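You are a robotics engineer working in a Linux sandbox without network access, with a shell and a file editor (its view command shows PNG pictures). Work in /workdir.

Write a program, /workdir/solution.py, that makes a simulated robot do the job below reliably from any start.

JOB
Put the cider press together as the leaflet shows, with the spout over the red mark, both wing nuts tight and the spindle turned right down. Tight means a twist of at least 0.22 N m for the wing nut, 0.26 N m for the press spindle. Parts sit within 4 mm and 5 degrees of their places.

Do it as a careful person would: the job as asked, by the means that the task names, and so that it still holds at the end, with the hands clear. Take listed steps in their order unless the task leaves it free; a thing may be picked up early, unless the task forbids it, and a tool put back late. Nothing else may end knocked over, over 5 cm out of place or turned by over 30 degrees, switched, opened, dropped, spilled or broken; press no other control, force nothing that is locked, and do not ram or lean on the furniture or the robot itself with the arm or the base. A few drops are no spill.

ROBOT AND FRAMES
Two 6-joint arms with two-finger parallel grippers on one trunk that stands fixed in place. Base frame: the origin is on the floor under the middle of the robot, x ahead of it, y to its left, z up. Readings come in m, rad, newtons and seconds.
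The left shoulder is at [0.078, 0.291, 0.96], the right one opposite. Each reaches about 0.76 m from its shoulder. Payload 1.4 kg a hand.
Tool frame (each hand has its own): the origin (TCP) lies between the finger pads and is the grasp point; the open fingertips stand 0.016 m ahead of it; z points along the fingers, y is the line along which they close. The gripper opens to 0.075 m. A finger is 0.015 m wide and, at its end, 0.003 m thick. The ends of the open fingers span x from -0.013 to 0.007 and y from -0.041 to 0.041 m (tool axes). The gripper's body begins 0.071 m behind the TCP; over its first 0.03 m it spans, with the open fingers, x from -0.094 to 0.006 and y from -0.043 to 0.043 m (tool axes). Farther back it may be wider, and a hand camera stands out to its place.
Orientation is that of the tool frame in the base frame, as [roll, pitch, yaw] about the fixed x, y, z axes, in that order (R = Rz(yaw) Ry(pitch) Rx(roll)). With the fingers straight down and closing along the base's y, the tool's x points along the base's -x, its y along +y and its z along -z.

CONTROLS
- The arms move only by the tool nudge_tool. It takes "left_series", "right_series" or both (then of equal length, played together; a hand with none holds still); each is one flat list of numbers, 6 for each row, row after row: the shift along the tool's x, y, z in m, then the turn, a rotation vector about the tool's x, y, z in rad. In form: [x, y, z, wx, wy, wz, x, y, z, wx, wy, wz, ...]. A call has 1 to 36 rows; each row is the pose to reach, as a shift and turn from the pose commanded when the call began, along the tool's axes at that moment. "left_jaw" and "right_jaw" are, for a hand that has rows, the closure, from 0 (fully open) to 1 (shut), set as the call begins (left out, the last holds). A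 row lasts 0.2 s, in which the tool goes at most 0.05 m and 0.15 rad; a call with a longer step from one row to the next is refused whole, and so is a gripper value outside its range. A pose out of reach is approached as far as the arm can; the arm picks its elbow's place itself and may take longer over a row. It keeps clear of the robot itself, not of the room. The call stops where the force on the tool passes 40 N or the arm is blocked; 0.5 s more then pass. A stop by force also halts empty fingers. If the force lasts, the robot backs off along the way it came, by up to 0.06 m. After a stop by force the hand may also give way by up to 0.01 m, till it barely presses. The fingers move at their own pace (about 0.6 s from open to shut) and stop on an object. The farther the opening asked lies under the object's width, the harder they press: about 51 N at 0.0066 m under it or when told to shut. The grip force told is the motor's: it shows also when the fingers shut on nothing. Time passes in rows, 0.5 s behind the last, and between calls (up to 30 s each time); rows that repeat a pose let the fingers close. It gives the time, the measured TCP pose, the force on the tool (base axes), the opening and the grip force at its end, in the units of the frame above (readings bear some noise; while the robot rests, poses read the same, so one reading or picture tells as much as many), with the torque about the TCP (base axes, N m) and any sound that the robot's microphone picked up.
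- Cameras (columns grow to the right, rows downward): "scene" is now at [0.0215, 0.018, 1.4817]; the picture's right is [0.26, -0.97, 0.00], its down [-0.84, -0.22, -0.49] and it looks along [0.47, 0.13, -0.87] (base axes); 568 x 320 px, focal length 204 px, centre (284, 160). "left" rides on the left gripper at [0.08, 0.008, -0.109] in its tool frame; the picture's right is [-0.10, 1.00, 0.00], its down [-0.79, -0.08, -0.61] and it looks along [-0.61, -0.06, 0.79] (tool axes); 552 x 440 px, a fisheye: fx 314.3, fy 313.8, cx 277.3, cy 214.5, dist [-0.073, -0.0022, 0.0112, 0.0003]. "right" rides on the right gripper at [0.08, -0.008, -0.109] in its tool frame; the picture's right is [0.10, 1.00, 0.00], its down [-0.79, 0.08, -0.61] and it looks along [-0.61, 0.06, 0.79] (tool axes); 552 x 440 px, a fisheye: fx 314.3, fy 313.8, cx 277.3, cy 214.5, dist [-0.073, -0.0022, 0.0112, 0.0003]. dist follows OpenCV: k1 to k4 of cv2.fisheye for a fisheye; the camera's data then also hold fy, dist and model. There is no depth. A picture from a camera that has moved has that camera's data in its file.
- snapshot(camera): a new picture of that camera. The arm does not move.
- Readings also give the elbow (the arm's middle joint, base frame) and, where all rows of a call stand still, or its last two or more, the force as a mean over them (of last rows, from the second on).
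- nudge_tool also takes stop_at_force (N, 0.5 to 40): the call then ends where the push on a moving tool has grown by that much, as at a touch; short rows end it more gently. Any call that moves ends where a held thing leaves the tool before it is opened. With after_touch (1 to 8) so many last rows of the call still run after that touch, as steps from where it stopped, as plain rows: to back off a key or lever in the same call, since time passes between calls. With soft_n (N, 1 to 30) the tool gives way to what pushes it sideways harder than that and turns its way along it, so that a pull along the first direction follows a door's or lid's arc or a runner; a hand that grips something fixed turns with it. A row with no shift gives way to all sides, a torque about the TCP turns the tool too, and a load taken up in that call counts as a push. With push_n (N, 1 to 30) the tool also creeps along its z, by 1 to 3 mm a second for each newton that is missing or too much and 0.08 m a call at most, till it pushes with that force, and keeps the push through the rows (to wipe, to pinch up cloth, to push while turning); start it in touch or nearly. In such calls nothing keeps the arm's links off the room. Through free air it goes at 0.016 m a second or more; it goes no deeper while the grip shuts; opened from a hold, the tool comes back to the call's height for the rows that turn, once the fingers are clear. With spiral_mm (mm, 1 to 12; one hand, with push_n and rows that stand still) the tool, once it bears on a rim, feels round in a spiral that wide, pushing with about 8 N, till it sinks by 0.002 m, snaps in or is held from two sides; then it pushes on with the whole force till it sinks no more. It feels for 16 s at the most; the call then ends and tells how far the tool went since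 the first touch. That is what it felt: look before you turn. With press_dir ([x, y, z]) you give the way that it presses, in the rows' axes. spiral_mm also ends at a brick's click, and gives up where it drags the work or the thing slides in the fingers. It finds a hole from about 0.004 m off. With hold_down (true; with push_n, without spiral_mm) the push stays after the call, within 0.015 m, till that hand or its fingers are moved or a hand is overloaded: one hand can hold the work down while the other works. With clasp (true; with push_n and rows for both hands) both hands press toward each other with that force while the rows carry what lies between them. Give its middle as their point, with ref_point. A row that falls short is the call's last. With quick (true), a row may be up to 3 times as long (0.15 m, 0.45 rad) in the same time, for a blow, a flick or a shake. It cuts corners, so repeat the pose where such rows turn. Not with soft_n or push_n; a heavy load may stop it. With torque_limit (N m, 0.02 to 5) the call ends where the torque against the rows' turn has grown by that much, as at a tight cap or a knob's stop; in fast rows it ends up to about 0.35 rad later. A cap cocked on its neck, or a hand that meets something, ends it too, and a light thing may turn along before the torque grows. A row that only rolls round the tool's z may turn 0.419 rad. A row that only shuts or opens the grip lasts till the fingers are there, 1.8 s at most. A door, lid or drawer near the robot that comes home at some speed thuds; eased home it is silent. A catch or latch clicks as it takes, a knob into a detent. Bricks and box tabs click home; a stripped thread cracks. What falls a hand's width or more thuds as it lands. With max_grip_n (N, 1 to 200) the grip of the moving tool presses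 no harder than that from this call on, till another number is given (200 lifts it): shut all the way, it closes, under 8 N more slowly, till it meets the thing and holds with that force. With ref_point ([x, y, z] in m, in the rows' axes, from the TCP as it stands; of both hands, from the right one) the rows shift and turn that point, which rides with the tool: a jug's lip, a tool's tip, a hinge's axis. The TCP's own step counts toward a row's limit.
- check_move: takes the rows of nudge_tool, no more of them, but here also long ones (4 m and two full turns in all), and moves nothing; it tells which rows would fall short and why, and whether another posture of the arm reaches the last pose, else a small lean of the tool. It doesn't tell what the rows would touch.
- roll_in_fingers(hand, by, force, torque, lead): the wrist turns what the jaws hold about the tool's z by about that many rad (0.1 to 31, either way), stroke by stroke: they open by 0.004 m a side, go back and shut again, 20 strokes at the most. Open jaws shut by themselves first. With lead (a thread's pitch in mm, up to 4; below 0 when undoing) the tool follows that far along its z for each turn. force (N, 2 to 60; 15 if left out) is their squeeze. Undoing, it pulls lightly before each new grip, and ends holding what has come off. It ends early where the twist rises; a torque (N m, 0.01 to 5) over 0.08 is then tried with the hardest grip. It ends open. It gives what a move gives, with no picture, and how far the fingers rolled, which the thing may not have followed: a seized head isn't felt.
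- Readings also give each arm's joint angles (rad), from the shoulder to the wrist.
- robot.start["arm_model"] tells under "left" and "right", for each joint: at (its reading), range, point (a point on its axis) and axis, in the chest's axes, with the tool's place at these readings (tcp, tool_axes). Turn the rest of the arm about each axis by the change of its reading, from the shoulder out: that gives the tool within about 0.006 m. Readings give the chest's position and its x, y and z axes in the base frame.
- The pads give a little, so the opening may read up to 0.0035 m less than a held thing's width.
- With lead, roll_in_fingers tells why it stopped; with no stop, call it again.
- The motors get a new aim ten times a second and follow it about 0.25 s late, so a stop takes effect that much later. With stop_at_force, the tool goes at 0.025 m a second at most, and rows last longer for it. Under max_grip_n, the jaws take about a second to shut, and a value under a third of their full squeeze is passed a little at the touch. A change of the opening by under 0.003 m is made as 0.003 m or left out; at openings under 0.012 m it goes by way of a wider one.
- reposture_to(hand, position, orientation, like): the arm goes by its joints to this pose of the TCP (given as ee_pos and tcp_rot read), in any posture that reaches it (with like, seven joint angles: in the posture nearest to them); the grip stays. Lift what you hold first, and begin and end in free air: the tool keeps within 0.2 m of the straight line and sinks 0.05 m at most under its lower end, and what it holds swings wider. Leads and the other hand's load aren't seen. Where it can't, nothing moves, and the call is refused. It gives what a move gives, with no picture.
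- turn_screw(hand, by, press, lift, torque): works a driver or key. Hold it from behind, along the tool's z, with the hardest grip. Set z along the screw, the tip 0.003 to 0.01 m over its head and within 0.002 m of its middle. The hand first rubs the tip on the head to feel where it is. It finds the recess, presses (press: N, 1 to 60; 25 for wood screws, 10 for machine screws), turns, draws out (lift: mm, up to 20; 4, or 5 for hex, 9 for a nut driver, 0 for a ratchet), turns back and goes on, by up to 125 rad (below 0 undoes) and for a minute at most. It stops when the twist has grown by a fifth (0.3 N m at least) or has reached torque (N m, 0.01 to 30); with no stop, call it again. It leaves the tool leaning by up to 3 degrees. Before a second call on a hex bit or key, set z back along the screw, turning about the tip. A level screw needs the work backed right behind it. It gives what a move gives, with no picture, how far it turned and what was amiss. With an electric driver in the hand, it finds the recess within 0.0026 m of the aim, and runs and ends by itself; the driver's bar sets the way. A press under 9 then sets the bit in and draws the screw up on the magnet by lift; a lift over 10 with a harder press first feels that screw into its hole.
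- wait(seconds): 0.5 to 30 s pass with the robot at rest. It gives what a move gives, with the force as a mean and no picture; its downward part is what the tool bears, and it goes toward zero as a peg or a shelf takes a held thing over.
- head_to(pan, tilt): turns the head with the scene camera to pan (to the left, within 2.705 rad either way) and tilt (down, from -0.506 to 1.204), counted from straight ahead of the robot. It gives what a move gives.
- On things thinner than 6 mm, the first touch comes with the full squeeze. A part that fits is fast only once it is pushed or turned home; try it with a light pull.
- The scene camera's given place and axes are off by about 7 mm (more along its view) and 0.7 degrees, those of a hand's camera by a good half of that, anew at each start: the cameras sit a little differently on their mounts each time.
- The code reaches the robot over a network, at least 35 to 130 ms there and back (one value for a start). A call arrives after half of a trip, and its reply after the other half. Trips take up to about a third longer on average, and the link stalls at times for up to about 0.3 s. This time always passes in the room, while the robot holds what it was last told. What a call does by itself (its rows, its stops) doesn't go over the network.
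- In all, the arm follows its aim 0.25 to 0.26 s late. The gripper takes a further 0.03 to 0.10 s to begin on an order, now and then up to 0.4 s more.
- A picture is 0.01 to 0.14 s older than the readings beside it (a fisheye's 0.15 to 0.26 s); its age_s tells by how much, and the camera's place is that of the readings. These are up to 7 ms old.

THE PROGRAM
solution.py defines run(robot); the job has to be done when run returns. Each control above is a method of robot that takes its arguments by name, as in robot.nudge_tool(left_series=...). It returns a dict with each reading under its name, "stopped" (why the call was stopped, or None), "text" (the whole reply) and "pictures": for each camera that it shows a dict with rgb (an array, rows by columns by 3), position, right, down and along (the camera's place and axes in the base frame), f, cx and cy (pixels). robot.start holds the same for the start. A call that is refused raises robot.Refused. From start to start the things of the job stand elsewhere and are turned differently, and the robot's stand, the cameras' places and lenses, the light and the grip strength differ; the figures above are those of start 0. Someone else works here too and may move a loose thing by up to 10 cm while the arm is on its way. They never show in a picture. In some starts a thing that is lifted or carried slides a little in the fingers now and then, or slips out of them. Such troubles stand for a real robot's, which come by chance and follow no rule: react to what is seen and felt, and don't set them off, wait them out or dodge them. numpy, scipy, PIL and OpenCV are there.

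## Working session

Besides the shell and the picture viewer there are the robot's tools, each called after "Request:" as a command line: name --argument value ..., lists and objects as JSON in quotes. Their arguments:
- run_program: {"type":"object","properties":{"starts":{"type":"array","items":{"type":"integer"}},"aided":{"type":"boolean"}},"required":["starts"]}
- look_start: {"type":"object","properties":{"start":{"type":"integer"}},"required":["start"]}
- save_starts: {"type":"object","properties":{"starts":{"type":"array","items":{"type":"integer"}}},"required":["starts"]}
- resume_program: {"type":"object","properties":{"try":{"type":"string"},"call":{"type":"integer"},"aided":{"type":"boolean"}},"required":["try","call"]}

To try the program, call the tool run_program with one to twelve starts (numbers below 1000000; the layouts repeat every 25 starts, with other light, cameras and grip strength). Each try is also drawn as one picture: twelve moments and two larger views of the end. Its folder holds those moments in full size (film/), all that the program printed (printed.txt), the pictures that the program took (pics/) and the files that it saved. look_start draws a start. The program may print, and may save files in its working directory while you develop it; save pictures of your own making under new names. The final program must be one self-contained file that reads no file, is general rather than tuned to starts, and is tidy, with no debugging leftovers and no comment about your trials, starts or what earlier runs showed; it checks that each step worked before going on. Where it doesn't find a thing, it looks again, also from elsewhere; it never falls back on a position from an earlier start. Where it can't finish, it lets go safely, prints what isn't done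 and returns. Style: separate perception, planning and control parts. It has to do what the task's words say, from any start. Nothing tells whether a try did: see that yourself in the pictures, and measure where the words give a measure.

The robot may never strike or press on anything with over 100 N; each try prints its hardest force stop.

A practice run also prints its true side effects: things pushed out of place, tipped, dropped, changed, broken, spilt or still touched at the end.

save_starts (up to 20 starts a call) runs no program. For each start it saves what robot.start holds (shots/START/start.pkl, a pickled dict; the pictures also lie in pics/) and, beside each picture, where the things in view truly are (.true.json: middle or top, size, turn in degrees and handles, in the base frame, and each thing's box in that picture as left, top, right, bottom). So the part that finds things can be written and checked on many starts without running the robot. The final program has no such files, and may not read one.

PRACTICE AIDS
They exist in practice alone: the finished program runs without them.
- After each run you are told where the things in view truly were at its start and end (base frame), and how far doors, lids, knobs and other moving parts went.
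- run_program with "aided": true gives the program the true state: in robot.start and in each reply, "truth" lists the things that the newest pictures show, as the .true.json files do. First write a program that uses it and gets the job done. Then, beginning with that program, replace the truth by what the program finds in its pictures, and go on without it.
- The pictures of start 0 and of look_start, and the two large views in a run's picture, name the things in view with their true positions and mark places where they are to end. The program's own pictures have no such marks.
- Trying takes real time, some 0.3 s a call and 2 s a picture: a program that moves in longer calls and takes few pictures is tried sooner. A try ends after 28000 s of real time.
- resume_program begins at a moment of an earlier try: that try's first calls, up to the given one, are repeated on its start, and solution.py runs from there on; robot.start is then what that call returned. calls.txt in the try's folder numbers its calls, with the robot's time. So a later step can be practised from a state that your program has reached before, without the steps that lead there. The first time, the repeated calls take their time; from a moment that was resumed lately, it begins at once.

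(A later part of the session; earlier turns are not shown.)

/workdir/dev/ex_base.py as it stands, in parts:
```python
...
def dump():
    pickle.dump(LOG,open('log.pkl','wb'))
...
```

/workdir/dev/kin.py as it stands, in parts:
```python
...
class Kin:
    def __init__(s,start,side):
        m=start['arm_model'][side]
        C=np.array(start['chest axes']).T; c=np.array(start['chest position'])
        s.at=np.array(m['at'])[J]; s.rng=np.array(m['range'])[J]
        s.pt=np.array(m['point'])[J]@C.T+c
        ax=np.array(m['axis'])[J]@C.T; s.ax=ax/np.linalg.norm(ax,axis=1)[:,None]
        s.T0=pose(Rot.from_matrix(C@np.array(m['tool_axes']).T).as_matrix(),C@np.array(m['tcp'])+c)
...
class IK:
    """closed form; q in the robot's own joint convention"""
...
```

View /workdir/view/a.png

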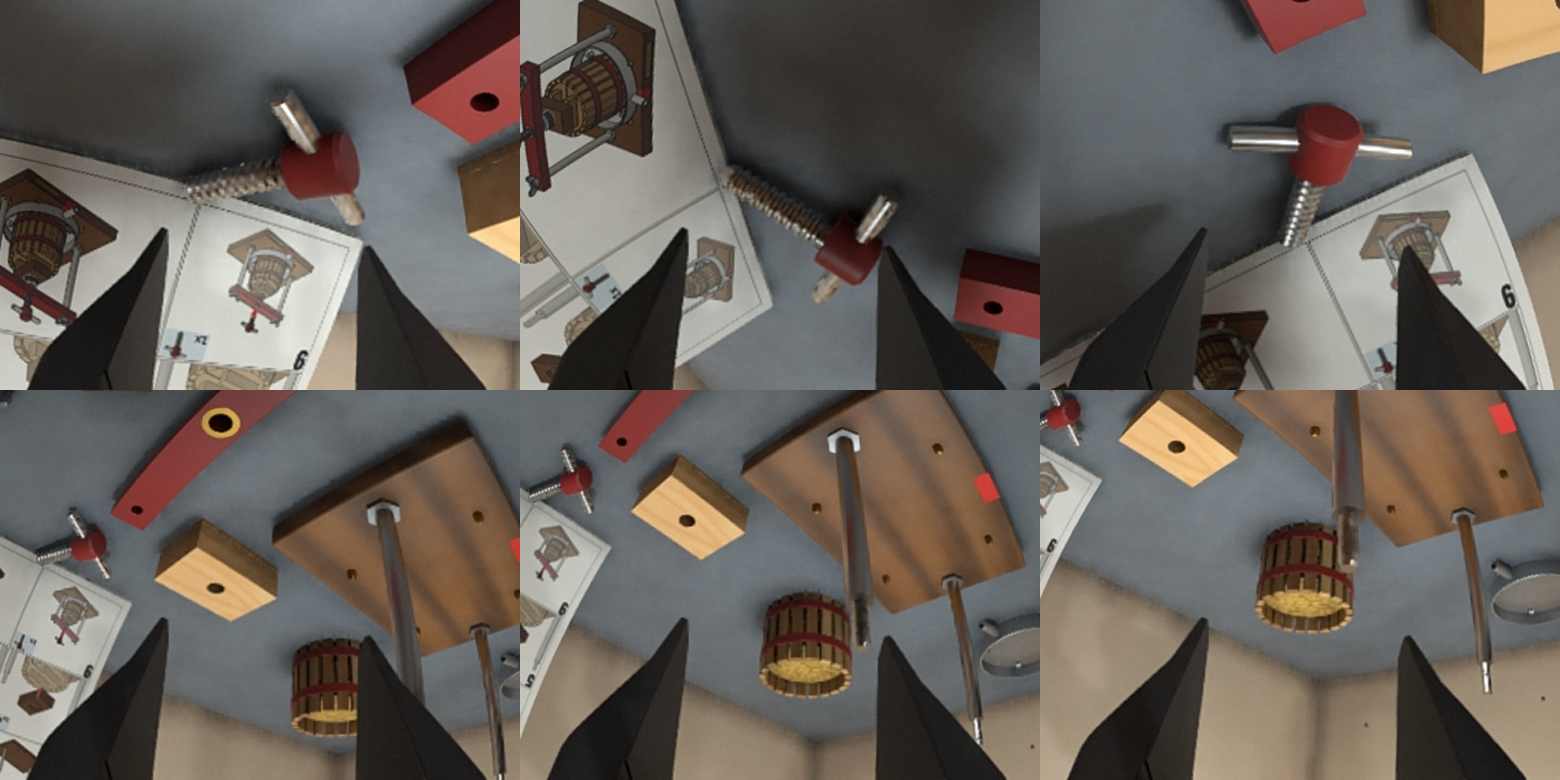

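View /workdir/view/b.png

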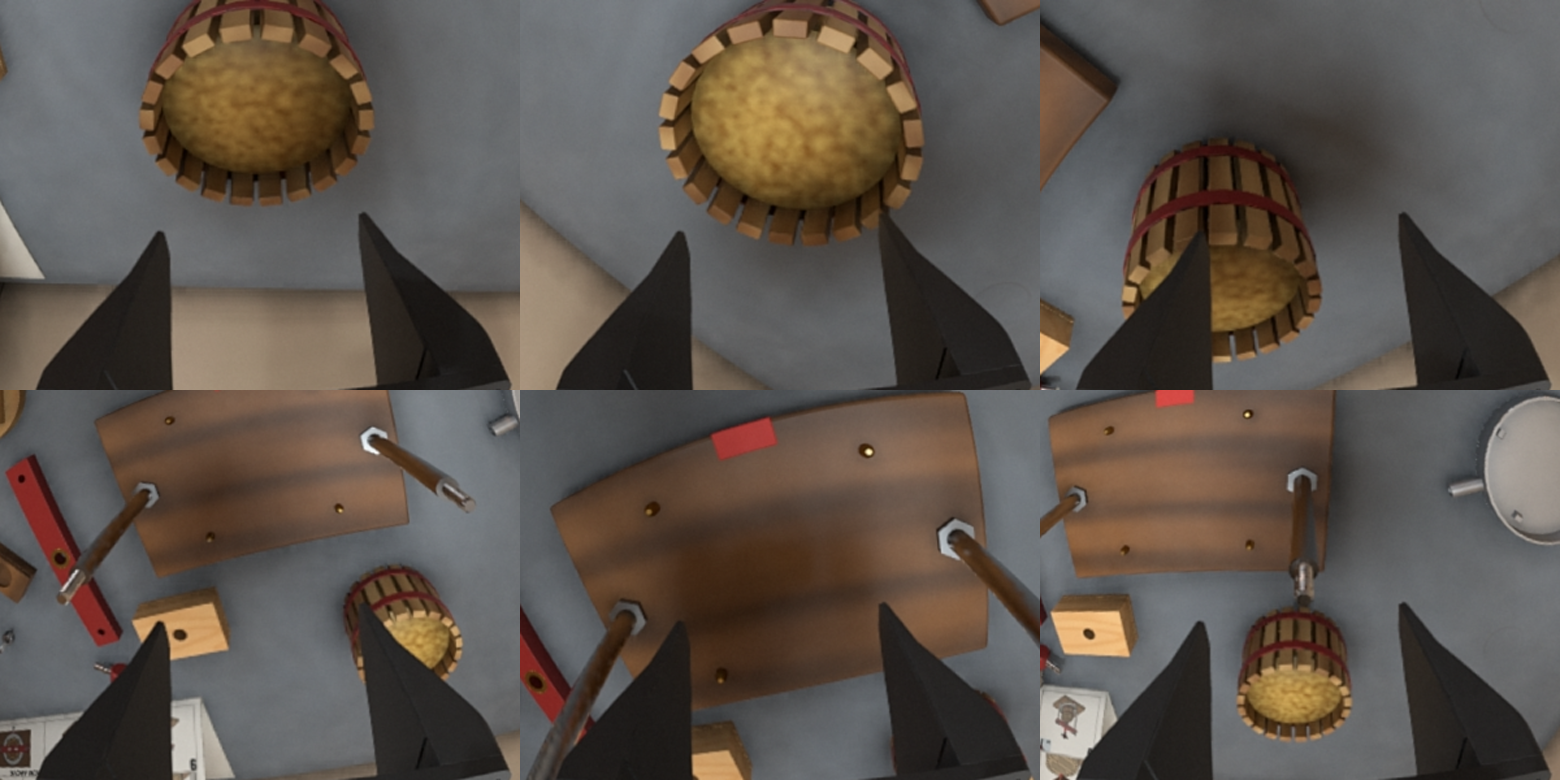

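```bash
cd /workdir
cat > dev/geo.py <<'E'
import cv2
import numpy as np
from scipy.spatial import ConvexHull
from scipy.spatial.transform import Rotation

EX, EY, EZ = np.eye(3)


def rotation(vector):
    return cv2.Rodrigues(np.asarray(vector, float))[0]


def rotvec(R):
    return Rotation.from_matrix(R[:3, :3]).as_rotvec()


def pose(R=None, p=(0, 0, 0)):
    T = np.eye(4)
    if R is not None:
        T[:3, :3] = R
    T[:3, 3] = p
    return T


def shift(x=0.0, y=0.0, z=0.0):
    return pose(None, (x, y, z))


def turn(axis, angle):
    return pose(rotation(np.asarray(axis, float) * angle))


def inv(T):
    return pose(T[:3, :3].T, -T[:3, :3].T @ T[:3, 3])


def from_twist(v):
    return pose(rotation(v[3:6]), v[:3])


def to_twist(T):
    return np.r_[T[:3, 3], rotvec(T)]


def apply(T, X):
    return np.asarray(X) @ T[:3, :3].T + T[:3, 3]


def unit(v):
    return v / (np.linalg.norm(v, axis=-1, keepdims=True) + 1e-12)


def wrap(angle, period=2 * np.pi):
    return (angle + period / 2) % period - period / 2


def yaw_of(T):
    return np.arctan2(T[1, 0], T[0, 0])


def upright(x, y, z, yaw):
    return shift(x, y, z) @ turn(EZ, yaw)


class Shape:
    """A rigid model: edges to match in pictures, and solids that hide what lies behind them."""

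    def __init__(self, spacing):
        self.spacing = spacing
        self.samples = np.zeros((0, 4, 3))      # point, tangent and the normals of the two faces
        self.hulls, self.cylinders, self.outlines = [], [], []

    def _add(self, *columns):
        self.samples = np.vstack([self.samples, np.stack(np.broadcast_arrays(*columns), 1)])

    def _steps(self, length):
        count = max(2, int(round(length / self.spacing)))
        return (np.arange(count) + 0.5) / count

    def line(self, a, b, n1, n2=None):
        a, b = np.asarray(a, float), np.asarray(b, float)
        self._add(a + self._steps(np.linalg.norm(b - a))[:, None] * (b - a), unit(b - a), n1, n1 if n2 is None else n2)

    def circle(self, radius, z, up=1, out=0, at=np.eye(4), span=(0, 2 * np.pi)):
        """An edge between a face that looks up (1) or down (-1) and one that looks out (1) or in (-1); 0: no such face."""
        length = radius * (span[1] - span[0])
        a = span[0] + self._steps(max(length, 10 * self.spacing)) * (span[1] - span[0])
        radial = np.stack([np.cos(a), np.sin(a), 0 * a], 1)
        n1, n2 = (up * EZ if up else out * radial), (out * radial if out else up * EZ)
        R = at[:3, :3].T
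        self._add(apply(at, radius * radial + z * EZ), np.cross(EZ, radial) @ R, n1 @ R, n2 @ R)

    def hull(self, points, edges=True):
        hull = ConvexHull(points)
        self.hulls.append((np.unique(hull.equations.round(7), axis=0), hull.points[hull.vertices]))
        normals = hull.equations[:, :3]
        for i, neighbours in enumerate(hull.neighbors if edges else []):
            for corner, j in enumerate(neighbours):
                if j > i and normals[i] @ normals[j] < 0.95:
                    self.line(*hull.points[np.delete(hull.simplices[i], corner)], normals[i], normals[j])

    def prism(self, polygon, z0, z1, at=np.eye(4), edges=True):
        self.hull(apply(at, [(x, y, z) for x, y in polygon for z in (z0, z1)]), edges)

    def box(self, length, width, z0, z1, at=np.eye(4), edges=True):
        self.prism([(i * length / 2, j * width / 2) for i in (-1, 1) for j in (-1, 1)], z0, z1, at, edges)

    def cylinder(self, radius, z0, z1, at=np.eye(4), bore=0.0, ends=(True, True)):
        self.cylinders.append((at, radius, z0, z1, bore))
        for z, up, shown in zip((z0, z1), (-1, 1), ends):
            if shown:
                self.circle(radius, z, up, 1, at)
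            if shown and bore:
                self.circle(bore, z, up, 0, at)

    def edges(self, eye):
        """Points and tangents of the edges that face the eye."""
        X, tangent, n1, n2 = self.samples.transpose(1, 0, 2)
        view = unit(eye - X)
        facing = np.maximum((view * n1).sum(1), (view * n2).sum(1)) > 0.05
        points, tangents = [X[facing]], [tangent[facing]]
        for at, radius, z0, z1, _ in self.cylinders:
            e = apply(inv(at), eye)
            distance = np.hypot(e[0], e[1])
            if distance > 1.2 * radius:
                z = z0 + self._steps(z1 - z0) * (z1 - z0)
                for a in np.arctan2(e[1], e[0]) + np.array([-1, 1]) * np.arccos(radius / distance):
                    points.append(apply(at, radius * np.array([np.cos(a), np.sin(a), 0]) + z[:, None] * EZ))
                    tangents.append(np.tile(at[:3, 2], (len(z), 1)))
        return np.vstack(points), np.vstack(tangents)

    def hides(self, eye, X, grow=-0.0003):
        """Which of the points lie behind or inside a solid, with the solids grown by that much."""
        hidden = np.zeros(len(X), bool)
        with np.errstate(divide="ignore", invalid="ignore"):
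            for planes, _ in self.hulls:
                rate = (X - eye) @ planes[:, :3].T
                t = (grow - planes[:, :3] @ eye - planes[:, 3]) / rate
                enter, leave = np.where(rate < 0, t, 0).max(1), np.where(rate >= 0, t, 1).min(1)
                hidden |= (enter < leave) & (enter < 1)
            for at, radius, z0, z1, bore in self.cylinders:
                e, d = apply(inv(at), eye), (X - eye) @ at[:3, :3]
                a, b, c = (d[:, :2] ** 2).sum(1), d[:, :2] @ e[:2], e[:2] @ e[:2]
                ta, tb = (z0 - grow - e[2]) / d[:, 2], (z1 + grow - e[2]) / d[:, 2]
                root = np.sqrt(b * b - a * (c - (radius + grow) ** 2))
                enter = np.maximum(np.maximum(np.minimum(ta, tb), (-b - root) / a), 0)
                leave = np.minimum(np.minimum(np.maximum(ta, tb), (-b + root) / a), 1)
                hit = enter < leave
                if bore:
                    hit &= np.maximum(*(a * t * t + 2 * b * t + c for t in (enter, leave))) > (bore - grow) ** 2
                hidden |= hit
        return hidden


class Picture:
    """A camera's picture, as the strength of its edges in each direction."""

    def __init__(self, data):
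        self.rgb = np.ascontiguousarray(data["rgb"])
        self.focal = np.array([data["f"], data.get("fy", data["f"])], float)
        self.centre = np.array([data["cx"], data["cy"]], float) - 0.5
        self.dist = np.asarray(data["dist"], float) if data.get("model") == "fisheye" else None
        axes = np.array([data["right"], data["down"], data["along"]], float).T
        self.given = pose(Rotation.from_matrix(axes).as_matrix(), data["position"])
        self.pose = self.given
        image = cv2.GaussianBlur(self.rgb.astype(np.float32), (0, 0), 0.6)
        level = cv2.GaussianBlur(image.mean(2), (0, 0), 6) + 25
        gx, gy = (cv2.Scharr(image, cv2.CV_32F, *d) / (32 * level[..., None]) for d in ((1, 0), (0, 1)))
        self.tensor = np.dstack([(gx * gx).mean(2), (gx * gy).mean(2), (gy * gy).mean(2)])
        self.usable = np.zeros(level.shape, bool)
        self.usable[3:-3, 3:-3] = True
        if self.dist is not None:
            v, u = np.indices(level.shape)
            self.usable &= np.hypot(u - self.centre[0], v - self.centre[1]) < 0.93 * self.focal[0]

    def project(self, X):
        """Pixels of points in the camera's axes."""
        if self.dist is None:
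            return X[..., :2] / np.maximum(X[..., 2:], 1e-3) * self.focal + self.centre
        r = np.hypot(X[..., 0], X[..., 1]) + 1e-9
        angle = np.minimum(np.arctan2(r, X[..., 2]), 1.6)
        a2, k = angle * angle, self.dist
        scale = angle * (1 + a2 * (k[0] + a2 * (k[1] + a2 * (k[2] + a2 * k[3])))) / r
        return X[..., :2] * scale[..., None] * self.focal + self.centre

    def rays(self, pixels):
        xy = (np.asarray(pixels, float) - self.centre) / self.focal
        if self.dist is not None:
            xy = cv2.fisheye.undistortPoints(xy.reshape(-1, 1, 2), np.eye(3), self.dist).reshape(xy.shape)
        return unit(np.concatenate([xy, np.ones_like(xy[..., :1])], -1))

    def shows(self, pixels):
        u, v = np.rint(pixels[..., 0]).astype(int), np.rint(pixels[..., 1]).astype(int)
        return self.usable[np.clip(v, 0, self.usable.shape[0] - 1), np.clip(u, 0, self.usable.shape[1] - 1)]

    def strength(self, pixels, normal):
        """Contrast across the given directions, less that along them."""
        J = cv2.remap(self.tensor, pixels.astype(np.float32), None, cv2.INTER_LINEAR)
        nx, ny = normal[..., 0], normal[..., 1]
        across = np.maximum(J[..., 0] * nx * nx + 2 * J[..., 1] * nx * ny + J[..., 2] * ny * ny, 0)
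        return np.maximum(np.sqrt(across) - 0.7 * np.sqrt(np.maximum(J[..., 0] + J[..., 2] - across, 0)), 0)

    def normals(self, X, tangent):
        pixels = self.project(X)
        along = unit(self.project(X + 1e-4 * tangent) - pixels)
        return pixels, np.stack([-along[..., 1], along[..., 0]], -1)
E
cat > dev/track.py <<'E'
from geo import *
E0=0.02
def visible(pic,shape,M,others=()):
    """edge samples (own frame) of shape at pose M in camera; others: (shape, pose in camera)"""
    eye=inv(M)[:3,3]
    X,T=shape.edges(eye)
    k=pic.shows(pic.project(apply(M,X))); X,T=X[k],T[k]
    k=~shape.hides(eye,X)
    for s,N in others:
        k&=~s.hides(inv(N)[:3,3],apply(inv(N)@M,X),0.0005)
    return X[k],T[k]
def match(pic,Xc,Tc,reach):
    px,n=pic.normals(Xc,Tc)
    s=np.arange(-reach-0.5,reach+0.51,0.5)
    e=pic.strength(px[:,None]+s[None,:,None]*n[:,None],n[:,None])
    mid=e[:,1:-1]; peak=(mid>e[:,:-2])&(mid>=e[:,2:])
    q=mid*mid/(mid*mid+E0*E0)
    val=peak*q*np.exp(-0.5*(s[1:-1]/(0.6*reach))**2)*mid**0.25
    k=val.argmax(1); i=np.arange(len(k))
    a,b,c=e[i,k],e[i,k+1],e[i,k+2]
    off=s[k+1]+0.25*(a-c)/np.minimum(a-2*b+c,-1e-9)
    w=q[i,k]*peak[i,k]
    return px,n,np.where(w>0,off,0),w
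def overlay(pic,items,scale=2,crop=None,im=None):
    if im is None:
        im=np.clip(255*(pic.rgb[:,:,::-1]/255.)**0.75,0,255).astype(np.uint8)
        im=cv2.resize(im,None,fx=scale,fy=scale,interpolation=cv2.INTER_CUBIC)
    for i,(shape,M) in enumerate(items):
        X,T=visible(pic,shape,M,items[:i]+items[i+1:])
        if not len(X): continue
        px,n,off,w=match(pic,apply(M,X),T@M[:3,:3].T,1.5)
        for p,ww in zip((px+0.5)*scale-0.5,w):
            u,v=int(round(p[0])),int(round(p[1]))
            im[max(v-1,0):v+1,max(u-1,0):u+1]=(0,255,0) if ww>0.3 else (255,0,255)
    if crop is not None: im=im[int(crop[1]*scale):int(crop[3]*scale),int(crop[0]*scale):int(crop[2]*scale)]
    return im
def sheet(ims,cols,name):
    h=max(i.shape[0] for i in ims); w=max(i.shape[1] for i in ims)
    out=np.zeros((h*((len(ims)+cols-1)//cols),w*cols,3),np.uint8)
    for k,i in enumerate(ims): out[k//cols*h:k//cols*h+i.shape[0],k%cols*w:k%cols*w+i.shape[1]]=i
    cv2.imwrite('/workdir/view/'+name,out)
E
python3 - <<'E'
import pickle,cv2,numpy as np
ims=[]
L=pickle.load(open('/workdir/runs/006_start1/log.pkl','rb'))
for i in (3,16):
    _,c,d=L[i]
    im=np.clip(255*(d['pictures'][c]['rgb'][140:,76:476,::-1]/255.)**0.5,0,255).astype(np.uint8)
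    im=cv2.resize(im,None,fx=2,fy=2,interpolation=cv2.INTER_CUBIC)
    for u in range(100,476,50): cv2.putText(im,str(u),((u-76)*2,12),0,0.4,(0,255,255),1); im[:20,(u-76)*2]=255
    for v in range(150,440,50): cv2.putText(im,str(v),(0,(v-140)*2),0,0.4,(0,255,255),1); im[(v-140)*2,:30]=255
    ims.append(im)
cv2.imwrite('/workdir/view/a.png',np.hstack(ims))
E
```

```text
(no output)
```

View /workdir/view/a.png

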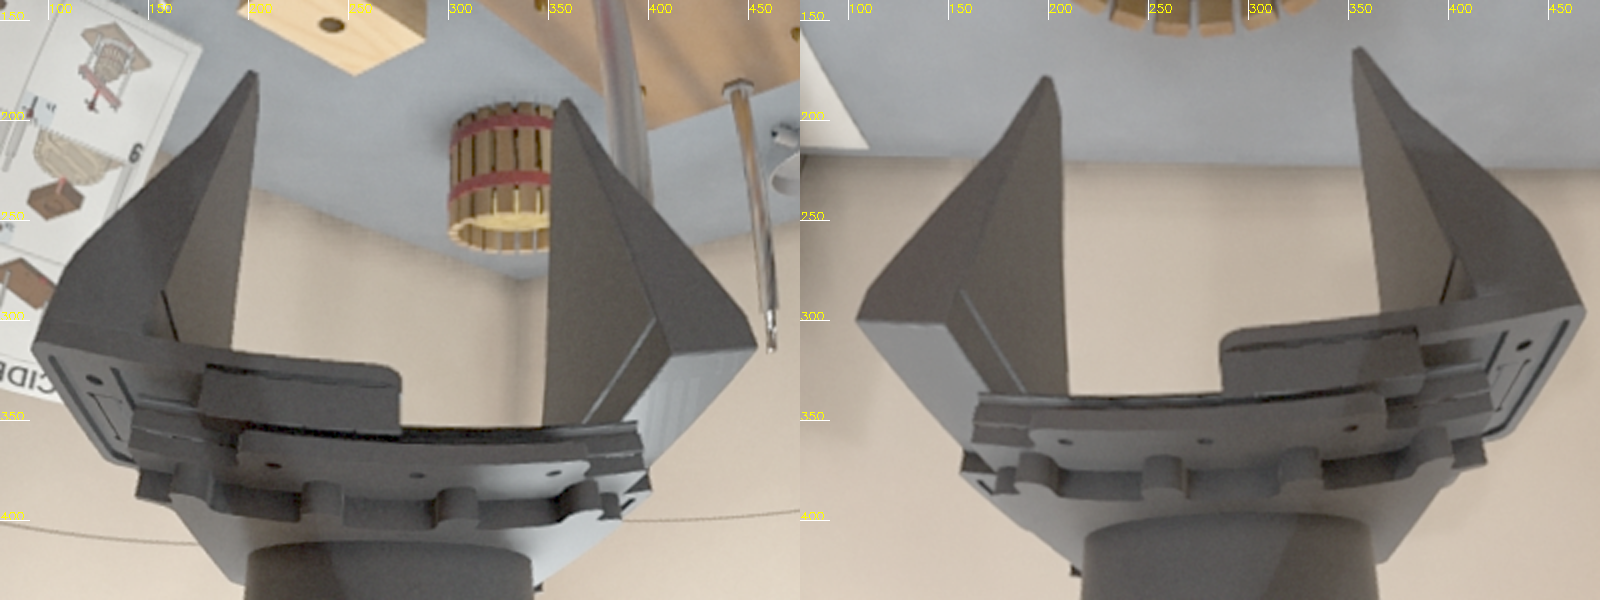

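```bash
cd /workdir; cat > dev/f1.py <<'E'
import sys,pickle; sys.path.insert(0,'/workdir/dev')
from track import *
np.set_printoptions(precision=4,suppress=True)
def tool(d,side): return pose(Rotation.from_euler('xyz',d[side+'_tcp_rot']).as_matrix(),d[side+'_ee_pos'])
M={}
for side in ('left','right'):
    A=[]
    for s in range(25):
        d=pickle.load(open(f'/workdir/shots/{s}/start.pkl','rb'))
        A.append(to_twist(inv(tool(d,side))@Picture(d['pictures'][side]).given))
    A=np.array(A); print(side,A.mean(0),A.std(0)); M[side]=from_twist(A.mean(0)); print(M[side])
# views of the inner faces: warp onto planes y=+-0.0375
L=pickle.load(open('/workdir/runs/006_start1/log.pkl','rb'))
ims=[]
for i in (3,16):
    _,c,d=L[i]; pic=Picture(d['pictures'][c])
    for y in (-0.0375,0.0375):
        x,z=np.meshgrid(np.arange(-0.10,0.02,0.0003),np.arange(-0.1,0.03,0.0003))
        px=pic.project(apply(inv(M[c]),np.stack([x,y+0*x,z],-1)))
        im=cv2.remap(np.clip(255*(pic.rgb[:,:,::-1]/255.)**0.5,0,255).astype(np.uint8),px.astype(np.float32),None,cv2.INTER_CUBIC)
        for g in np.arange(-0.1,0.03,0.01):
            k=int(round((g+0.1)/0.0003))
            if k<im.shape[1]: im[::4,k]=(0,255,255) if abs(g)>1e-6 else (0,0,255)
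            if k<im.shape[0]: im[k,::4]=(0,255,255) if abs(g)>1e-6 else (0,0,255)
        ims.append(im)
sheet(ims,4,'a.png')
E
python3 dev/f1.py
```

```text
left [ 0.081   0.0069 -0.1091 -0.4968 -0.5475  1.6019] [0.0001 0.0002 0.0001 0.0014 0.0011 0.001 ]
[[-0.0977 -0.7869 -0.6094  0.081 ]
 [ 0.9952 -0.0774 -0.0596  0.0069]
 [-0.0003 -0.6123  0.7907 -0.1091]
 [ 0.      0.      0.      1.    ]]
right [ 0.0799 -0.0072 -0.108  -0.534  -0.4839  1.4156] [0.0008 0.0002 0.0011 0.0012 0.0011 0.0009]
[[ 0.0974 -0.7868 -0.6095  0.0799]
 [ 0.9952  0.0768  0.0598 -0.0072]
 [-0.0002 -0.6124  0.7905 -0.108 ]
 [ 0.      0.      0.      1.    ]]
```

View /workdir/view/a.png

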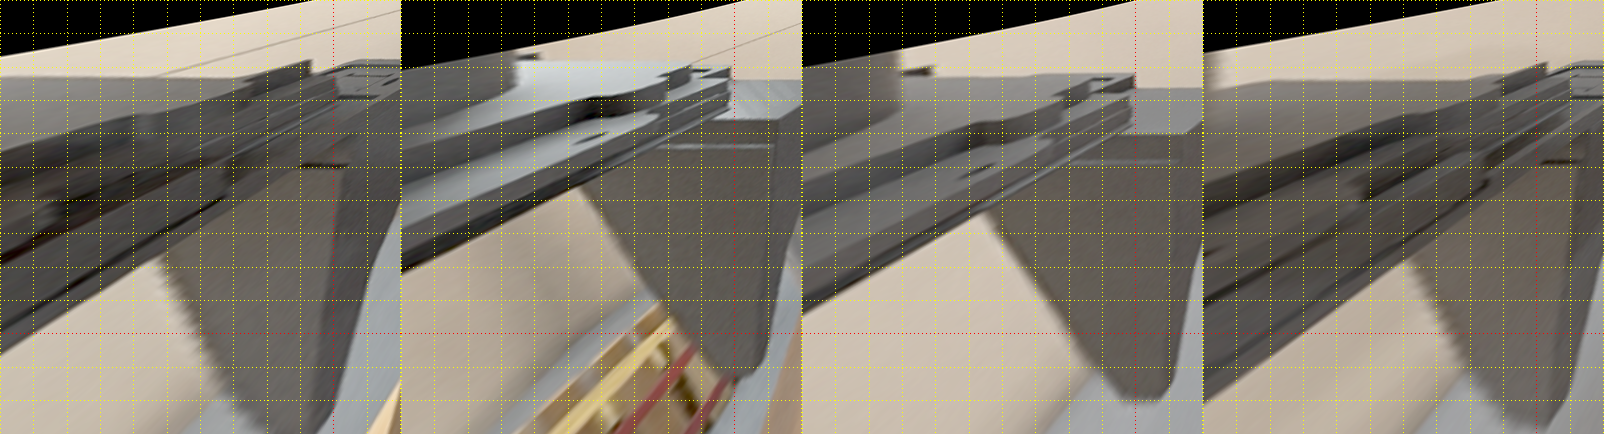

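```bash
cd /workdir; cat > dev/ba.py <<'E'
from track import *
import pickle
np.set_printoptions(precision=4,suppress=True,linewidth=150)
def tool(d,side): return pose(Rotation.from_euler('xyz',d[side+'_tcp_rot']).as_matrix(),d[side+'_ee_pos'])
def bundle(x0,sig,model,terms,reaches,verbose=True,occl=None,noise=0.6):
    """model(x)->(shapes dict, poses list (object in camera) per term); terms: [(pic,name)]; occl(x,i)->others"""
    x=np.array(x0,float); prior=x.copy(); sig=np.array(sig,float)
    free=np.where(sig>0)[0]
    for reach in reaches:
        S,Ms=model(x); data=[]
        for i,((pic,name),M) in enumerate(zip(terms,Ms)):
            eye=inv(M)[:3,3]; X,T=S[name].edges(eye)
            k=pic.shows(pic.project(apply(M,X)))&~S[name].hides(eye,X)
            for s,N in (occl(x,i,S,Ms) if occl else []): k&=~s.hides(inv(N)[:3,3],apply(inv(N)@M,X),0.001)
            if k.sum()<3: data.append(None); continue
            px,n,off,w=match(pic,apply(M,X[k]),T[k]@M[:3,:3].T,reach)
            data.append((eye,k,px,n,off,w,X))
        rows=np.cumsum([0]+[0 if d is None else len(d[4]) for d in data])
        Jm=np.zeros((rows[-1],len(free)),np.float32)
        for c,j in enumerate(free):
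            for h in (1e-6,-1e-6):
                y=x.copy(); y[j]+=h; S2,M2=model(y); ok=True
                for i,((pic,name),d) in enumerate(zip(terms,data)):
                    if d is None or (S2[name] is S[name] and np.array_equal(M2[i],Ms[i])): continue
                    X=d[6] if S2[name] is S[name] else S2[name].edges(d[0])[0]
                    if len(X)!=len(d[1]): ok=False; break
                    v=((pic.project(apply(M2[i],X[d[1]]))-d[2])*d[3]).sum(1)/h
                    v[np.abs(v)>2e4]=0
                    Jm[rows[i]:rows[i+1],c]=v
                if ok: break
        off=np.concatenate([d[4] for d in data if d]); w0=np.concatenate([d[5] for d in data if d])
        Jm=Jm.astype(float); dx=np.zeros(len(free)); P=1/sig[free]**2
        for it in range(4):
            r=off-Jm@dx; w=w0/(1+(r/max(0.5,reach/(2+it)))**2)**2/noise**2/4
            H=Jm.T@(Jm*w[:,None])+np.diag(P)
            dx=np.linalg.solve(H,Jm.T@(w*off)+P*(prior-x)[free])
        x[free]+=dx
        if verbose: print('reach',reach,'n',len(off),'inl',np.round((w0*(np.abs(off)<1)).mean(),3),'rms',np.round(np.sqrt((w*r*r).sum()/w.sum()),3))
    sd=np.zeros(len(x)); sd[free]=np.sqrt(np.diag(np.linalg.inv(H)))
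    return x,sd
MOUNT={'left':from_twist(np.array([0.0805,0.007,-0.1085,-0.4968,-0.5475,1.6019])),'right':from_twist(np.array([0.0805,-0.007,-0.1085,-0.534,-0.4839,1.4156]))}
E
cat > dev/f2.py <<'E'
import sys; sys.path.insert(0,'/workdir/dev')
from ba import *
from functools import lru_cache
from scipy.optimize import least_squares
L=pickle.load(open('/workdir/runs/006_start1/log.pkl','rb'))
pic=Picture(L[3][2]['pictures']['right'])
pairs={'tip':((201.5,175),(358.5,189)),'corner':((92,313),(454,314)),'knee':((113,268),(440,280)),'kink':((184,200),(378,220)),'ridge':((156,285),(403,298))}
for k,(a,b) in pairs.items():
    f=lambda p:np.r_[pic.project(apply(inv(MOUNT['right']),[p[0],-p[1]+p[3],p[2]]))-a,pic.project(apply(inv(MOUNT['right']),[p[0],p[1]+p[3],p[2]]))-b]
    r=least_squares(f,[0,0.04,0,0]); print(k,r.x,r.fun)
# mean silhouettes
for side in ('left','right'):
    ims=[pickle.load(open(f'/workdir/shots/{s}/start.pkl','rb'))['pictures'][side]['rgb'] for s in range(25)]
    m=np.mean([(i.mean(2)<55) for i in ims],0)
    cv2.imwrite(f'/workdir/view/m_{side}.png',(m*255).astype(np.uint8))
sheet([cv2.imread(f'/workdir/view/m_{s}.png') for s in ('left','right')],2,'a.png')
E
python3 dev/f2.py
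```

```text
tip [-0.3132  0.1941  0.5318  0.0427] [-0.0268  0.434   0.0471 -0.4464]
corner [ 0.0785  0.0015 -0.1073 -0.0068] [ 1.9167 -8.0801  1.2165  9.0722]
knee [ 0.0377  0.0329 -0.0727 -0.0014] [ 0.6126 -3.8308  0.1543  4.221 ]
kink [-0.1135  0.1052  0.1509  0.019 ] [-0.1754  2.3617  0.2021 -2.4701]
ridge [ 0.0803  0.0001 -0.1083 -0.007 ] [ 0.0483 -0.3385  0.0116  0.3664]
```

View /workdir/view/a.png

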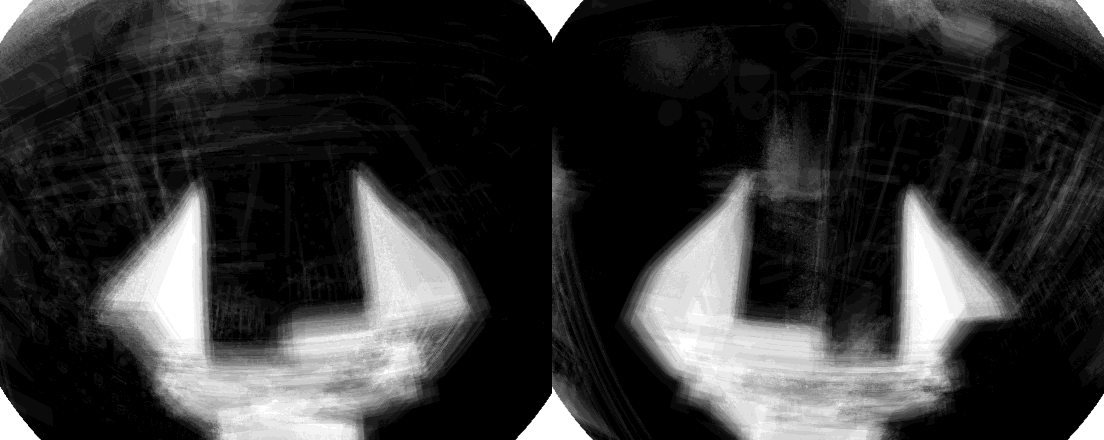

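```bash
cd /workdir; cat > dev/f3.py <<'E'
import sys; sys.path.insert(0,'/workdir/dev')
from ba import *
from functools import lru_cache
pics=[(side,s,Picture(pickle.load(open(f'/workdir/shots/{s}/start.pkl','rb'))['pictures'][side])) for side in ('right','left') for s in range(25)]
pic=pics[0][2]; C=MOUNT['right']
def bp(px,axis,val):
    d=C[:3,:3]@pic.rays(np.array([px],float))[0]; return C[:3,3]+d*(val-C[axis,3])/d[axis]
for px in [(197,172),(200,190),(187,310)]: print('Lin',bp(px,1,-0.0375))
for px in [(359,186),(352,205),(349,355)]: print('Rin',bp(px,1,0.0375))
A=[bp(px,0,0.004) for px in [(193,175),(178,197),(100,270),(75,315)]]
B=[bp(px,0,0.004) for px in [(364,190),(380,218),(445,290),(457,314)]]
print(np.array(A),np.array(B))
zs=[0.014,0.0,-0.02,-0.04,-0.055]
ya=np.interp(zs,[a[2] for a in A[::-1]],[-a[1]-0.0375 for a in A[::-1]]); yb=np.interp(zs,[a[2] for a in B[::-1]],[a[1]-0.0375 for a in B[::-1]])
th0=np.r_[-0.011,-0.036,0.016,-0.008,0.002,ya,yb]
@lru_cache(64)
def fingers(th,side):
    S=Shape(0.0015); eye=MOUNT[side][:3,3]
    for sg,ys in ((-1,th[5:10]),(1,th[10:15])):
        if side=='left': sg=-sg
        P=lambda x,y,z:np.array([x,sg*(0.0375+y),z])
        def seg(a,b): 
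            n=max(2,int(abs(round(a[2]-b[2],3))/0.0015)); t=((np.arange(n)+0.5)/n)[:,None]
            S._add(a+t*(b-a),unit(b-a),unit(eye-a),unit(eye-a))
        seg(P(th[0],0,0.010),P(th[1],0,-0.018))
        a,b=P(th[3]+0.005,0,th[2]),P(th[3]+0.005,0.002,th[2]); S._add(np.array([a,(a+b)/2,b]),EY,unit(eye-a),unit(eye-a))
        for i in range(4): seg(P(0.004,ys[i],zs[i]),P(0.004,ys[i+1],zs[i+1]))
    return S
# coarse start per picture
off=[]
for side,s,pic in pics:
    S=fingers(tuple(th0),side); X,T=S.samples[:,0],S.samples[:,1]
    g=np.arange(-0.008,0.0081,0.0008); G=np.stack(np.meshgrid(g,g,g[::2]),-1).reshape(-1,3)
    M=inv(MOUNT[side]); Xc=apply(M,X); px,n=pic.normals(Xc,T@M[:3,:3].T)
    e=pic.strength(pic.project(Xc[None]-G[:,None]),n[None]); sc=(e/(e+0.03)).mean(1)
    off.append(np.r_[G[sc.argmax()],0,0,0])
off=np.array(off)
def model(x):
    th=tuple(x[:15]); return {s:fingers(th,s) for s in MOUNT},[inv(MOUNT[p[0]]@from_twist(x[15+6*i:21+6*i]+off[i])) for i,p in enumerate(pics)]
x=np.r_[th0,np.zeros(300)]
sig=np.r_[0.005,0.01,0,0,0,[0.01]*10,np.tile([0.004]*3+[0.004]*3,50)]
for it in range(2):
    x,sd=bundle(x,sig,model,[(p[2],p[0]) for p in pics],[5,3,2,2])
    off+=x[15:].reshape(-1,6); x[15:]=0
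    print(x[:15]); 
    for h in (0,1):
        o=np.array([np.r_[MOUNT[p[0]][:3,:3]@v[:3],v[3:]] for p,v in zip(pics,off)])[25*h:25*h+25]; print('mean',o.mean(0),'sd',o.std(0))
S,Ms=model(x)
sheet([overlay(pics[i][2],[(S[pics[i][0]],Ms[i])],2,(70,140,480,330)) for i in (2,9,15,27,33,40)],2,'a.png')
pickle.dump((x[:15],off),open('/workdir/dev/fing.pkl','wb'))
E
time python3 dev/f3.py
```

```text
Lin [ 0.0049 -0.0375  0.0172]
Lin [-0.0085 -0.0375  0.022 ]
Lin [-0.0433 -0.0375 -0.0275]
Rin [0.0098 0.0375 0.0087]
Rin [-0.0025  0.0375  0.0108]
Rin [-0.0425  0.0375 -0.048 ]
[[ 0.004  -0.0392  0.0158]
 [ 0.004  -0.0417 -0.0027]
 [ 0.004  -0.0601 -0.0481]
 [ 0.004  -0.0622 -0.0682]] [[ 0.004   0.043   0.0151]
 [ 0.004   0.0456 -0.0065]
 [ 0.004   0.063  -0.0474]
 [ 0.004   0.0643 -0.0589]]
reach 5 n 6600 inl 0.461 rms 0.358
reach 3 n 6600 inl 0.845 rms 0.261
reach 2 n 6600 inl 0.867 rms 0.224
reach 2 n 6600 inl 0.864 rms 0.213
[-0.0144 -0.0324  0.016  -0.008   0.002   0.0058  0.0079  0.0158  0.0243  0.026   0.0065  0.0087  0.0167  0.0252  0.0307]
mean [ 0.0019 -0.0013  0.0039  0.0005 -0.0001  0.    ] sd [0.0038 0.0024 0.0039 0.0009 0.001  0.0022]
mean [0.001  0.0006 0.0032 0.0005 0.0003 0.0004] sd [0.0036 0.0028 0.0037 0.0007 0.0011 0.0024]
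reach 5 n 6600 inl 0.866 rms 0.254
reach 3 n 6600 inl 0.888 rms 0.196
reach 2 n 6600 inl 0.892 rms 0.179
reach 2 n 6600 inl 0.889 rms 0.179
[-0.0151 -0.0328  0.016  -0.008   0.002   0.0063  0.0087  0.017   0.0253  0.0255  0.0072  0.0097  0.018   0.0265  0.0305]
mean [ 0.0024 -0.0013  0.0054  0.0006 -0.0001 -0.    ] sd [0.0038 0.0024 0.004  0.0017 0.0014 0.0036]
mean [0.0014 0.0006 0.0049 0.0008 0.0006 0.001 ] sd [0.0036 0.0028 0.0038 0.0015 0.0016 0.0037]
real	0m15.864s
user	0m16.626s
sys	0m1.254s
```

View /workdir/view/a.png

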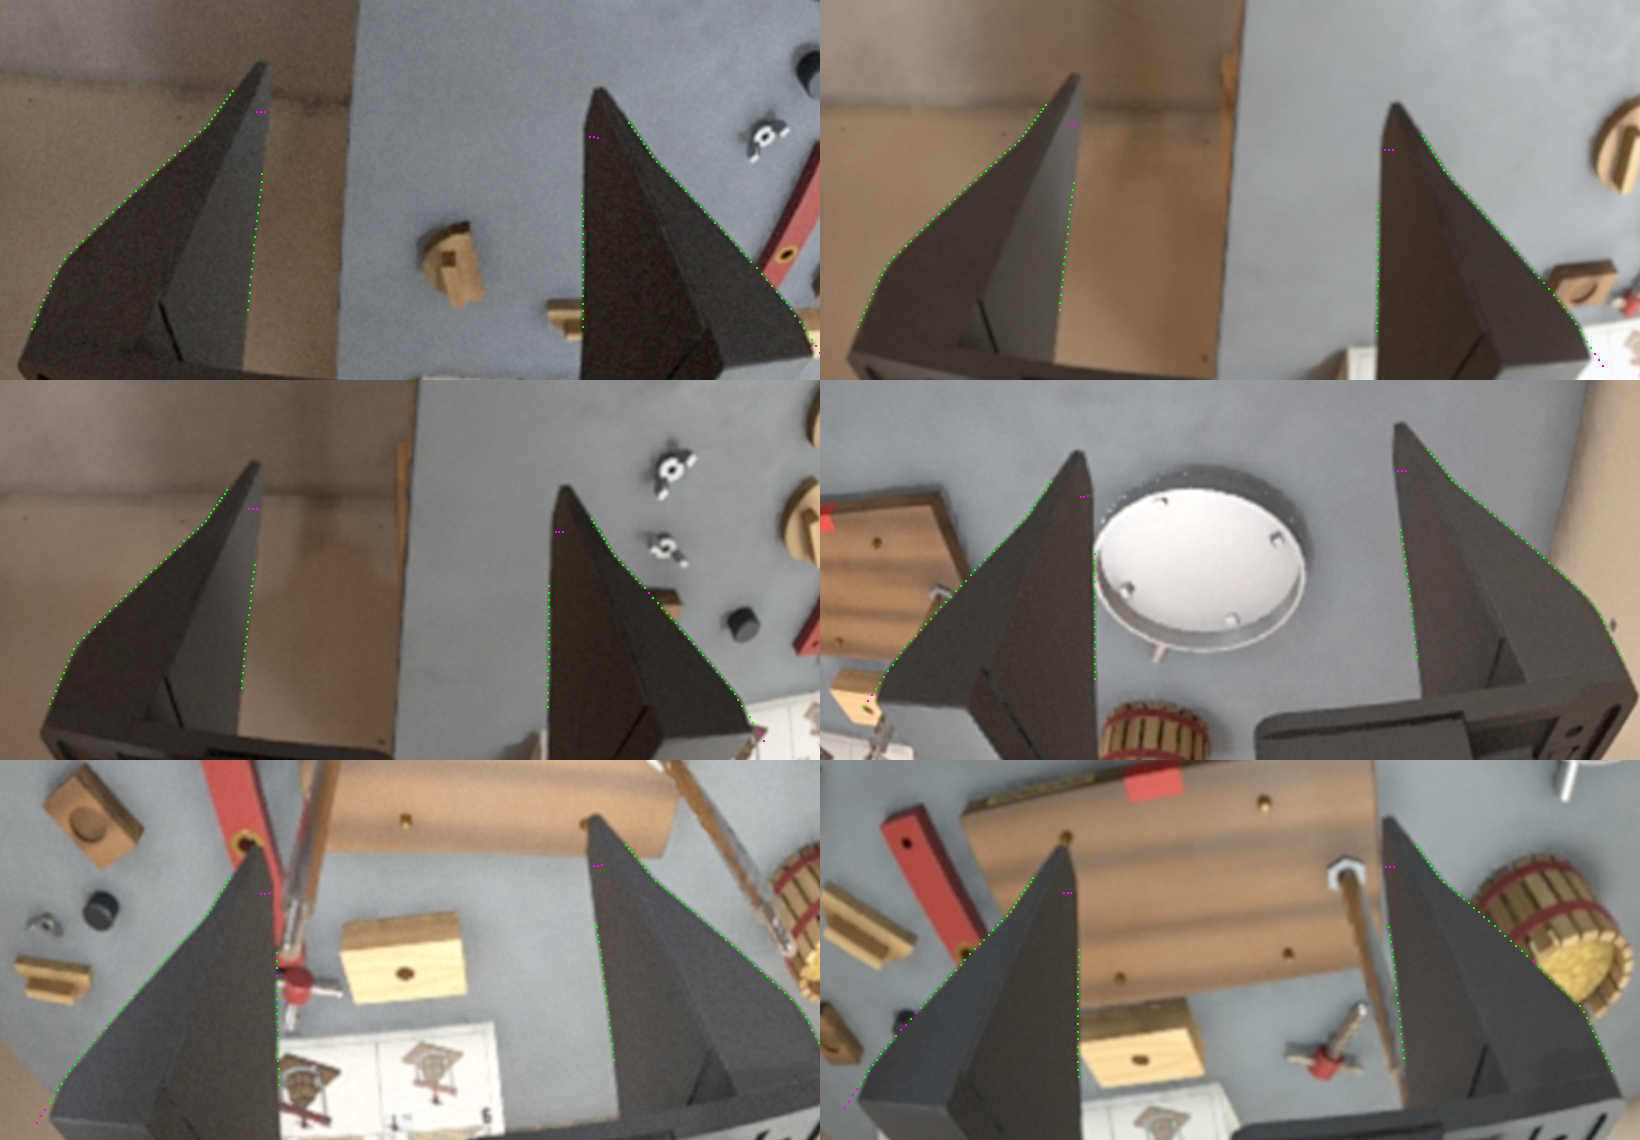

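```bash
cd /workdir; cat > dev/f3.py <<'E'
import sys; sys.path.insert(0,'/workdir/dev')
from ba import *
from functools import lru_cache
pics=[(side,s,Picture(pickle.load(open(f'/workdir/shots/{s}/start.pkl','rb'))['pictures'][side])) for side in ('right','left') for s in range(25)]
zs=[0.0,-0.02,-0.04,-0.052]
# x far(-0.018), x far(0.008), x tipfar, x tipnear, y tip, ya(4), yb(4), ztip
th0=np.r_[-0.028,-0.010,-0.004,0.005,0.003, 0.0055,0.012,0.021,0.0235, 0.006,0.013,0.022,0.027,0.016]
NS=[18,6,4,3,10,13,13,8]
@lru_cache(64)
def fingers(th,side):
    S=Shape(0.0015); eye=MOUNT[side][:3,3]
    for sg,ys in ((-1,th[5:9]),(1,th[9:13])):
        if side=='left': sg=-sg
        P=lambda x,y,z:np.array([x,sg*(0.0375+y),z])
        pts=[P(th[0],0,-0.018),P(th[1],0,0.008),P(th[2],0,th[13]),P(th[3],0,th[13]),P(th[3],th[4],th[13])]+[P(0.005,y,z) for y,z in zip(ys,zs)]
        for a,b,n in zip(pts,pts[1:],NS):
            t=((np.arange(n)+0.5)/n)[:,None]
            S._add(a+t*(b-a),unit(b-a),unit(eye-a),unit(eye-a))
    return S
off=[]
for side,s,pic in pics:
    S=fingers(tuple(th0),side); X,T=S.samples[:,0],S.samples[:,1]
    g=np.arange(-0.008,0.0081,0.0008); G=np.stack(np.meshgrid(g,g,g[::2]),-1).reshape(-1,3)
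    M=inv(MOUNT[side]); Xc=apply(M,X); px,n=pic.normals(Xc,T@M[:3,:3].T)
    e=pic.strength(pic.project(Xc[None]-G[:,None]),n[None]); sc=(e/(e+0.03)).mean(1)
    off.append(np.r_[G[sc.argmax()],0,0,0])
off=np.array(off); N=14
def model(x):
    th=tuple(x[:N]); return {s:fingers(th,s) for s in MOUNT},[inv(MOUNT[p[0]]@from_twist(x[N+6*i:N+6+6*i]+off[i])) for i,p in enumerate(pics)]
x=np.r_[th0,np.zeros(300)]
sig=np.r_[[0.01]*13,0,np.tile([0.004]*3+[0.001]*3,50)]
for it in range(5):
    x,sd=bundle(x,sig,model,[(p[2],p[0]) for p in pics],[4,3,2,2] if it<2 else [2,2],verbose=it==4)
    off+=x[N:].reshape(-1,6); x[N:]=0
    print(x[:N]); 
    O=np.array([np.r_[MOUNT[p[0]][:3,:3]@v[:3],v[3:]] for p,v in zip(pics,off)])
    for h in (0,1):
        o=O[25*h:25*h+25]; print('mean',o.mean(0),'sd',o.std(0))
    if it<4: off[:,3:]*=0
S,Ms=model(x)
sheet([overlay(pics[i][2],[(S[pics[i][0]],Ms[i])],2,(70,140,480,330)) for i in (2,9,27,40)],2,'a.png')
pickle.dump((x[:N],off),open('/workdir/dev/fing.pkl','wb'))
print(O[:25,:3]*1000)
E
time python3 dev/f3.py
```

```text
[-0.0299 -0.0124 -0.0036  0.0065  0.0027  0.0064  0.0126  0.0213  0.0252  0.0068  0.0131  0.0217  0.0266  0.016 ]
mean [ 0.0018 -0.0014 -0.0007 -0.     -0.     -0.    ] sd [0.0038 0.0023 0.0038 0.0001 0.0001 0.0002]
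mean [ 0.0008  0.0007 -0.0013  0.      0.      0.0001] sd [0.0036 0.0027 0.0037 0.0001 0.0001 0.0003]
[-0.0295 -0.0121 -0.0033  0.0071  0.0027  0.0068  0.0131  0.0219  0.0256  0.0072  0.0137  0.0223  0.0273  0.016 ]
mean [ 0.0023 -0.0014 -0.0006 -0.      0.     -0.    ] sd [0.0038 0.0023 0.0038 0.0001 0.0001 0.0002]
mean [ 0.0012  0.0007 -0.0011  0.      0.      0.    ] sd [0.0036 0.0027 0.0037 0.0001 0.0001 0.0002]
[-0.0292 -0.0117 -0.003   0.0075  0.0027  0.007   0.0135  0.0222  0.0259  0.0076  0.0141  0.0228  0.0277  0.016 ]
mean [ 0.0027 -0.0014 -0.0005 -0.      0.     -0.    ] sd [0.0038 0.0023 0.0038 0.0001 0.0001 0.0002]
mean [ 0.0016  0.0007 -0.001   0.      0.      0.0001] sd [0.0037 0.0027 0.0037 0.0001 0.0001 0.0002]
[-0.0288 -0.0114 -0.0027  0.0078  0.0027  0.0073  0.0139  0.0226  0.0261  0.0079  0.0146  0.0232  0.0281  0.016 ]
mean [ 0.003  -0.0014 -0.0005 -0.      0.     -0.    ] sd [0.0038 0.0023 0.0038 0.0001 0.0001 0.0002]
mean [ 0.0019  0.0007 -0.001   0.      0.      0.0001] sd [0.0037 0.0027 0.0037 0.0001 0.0001 0.0002]
reach 2 n 7500 inl 0.878 rms 0.242
reach 2 n 7500 inl 0.881 rms 0.244
[-0.0284 -0.0109 -0.0022  0.0083  0.0027  0.0076  0.0144  0.0232  0.0265  0.0083  0.0152  0.0239  0.0287  0.016 ]
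mean [ 0.0035 -0.0014 -0.0005 -0.      0.      0.    ] sd [0.0038 0.0023 0.0038 0.0001 0.0001 0.0002]
mean [ 0.0024  0.0007 -0.001   0.      0.      0.0001] sd [0.0037 0.0027 0.0037 0.0001 0.0001 0.0002]
[[ 4.1787 -3.0079 -6.6089]
 [ 6.6222 -2.9261 -3.9226]
 [-1.5503 -4.9491  4.0349]
 [-0.0764 -1.1825  2.0051]
 [-2.6108 -0.9738  4.6175]
 [-0.0809 -0.8245  4.1517]
 [ 0.1945  1.6227  6.3061]
 [-1.0253 -0.4977 -1.3097]
 [-1.4594 -3.9654  3.4919]
 [ 5.5537 -1.3483 -0.0459]
 [ 8.9224 -2.0921 -2.2101]
 [ 1.8633 -4.9864 -0.0176]
 [ 3.7199  2.7488  0.4422]
 [ 7.0021  1.6882 -3.7055]
 [ 2.9782 -2.7494  0.7357]
 [ 9.7375 -0.6874 -4.5137]
 [ 1.0142 -2.7366  3.2411]
 [ 3.6082  1.0211 -0.6831]
 [10.5495 -3.5577 -4.4805]
 [ 5.8142  0.5752  2.785 ]
 [ 9.9881  2.4157 -4.6373]
 [ 0.0094  1.3432  1.9839]
 [ 2.9661 -4.2956 -6.5579]
 [ 3.8989 -0.7637  0.001 ]
 [ 5.8858 -3.8733 -6.8405]]
real	0m13.673s
user	0m15.340s
sys	0m1.132s
```

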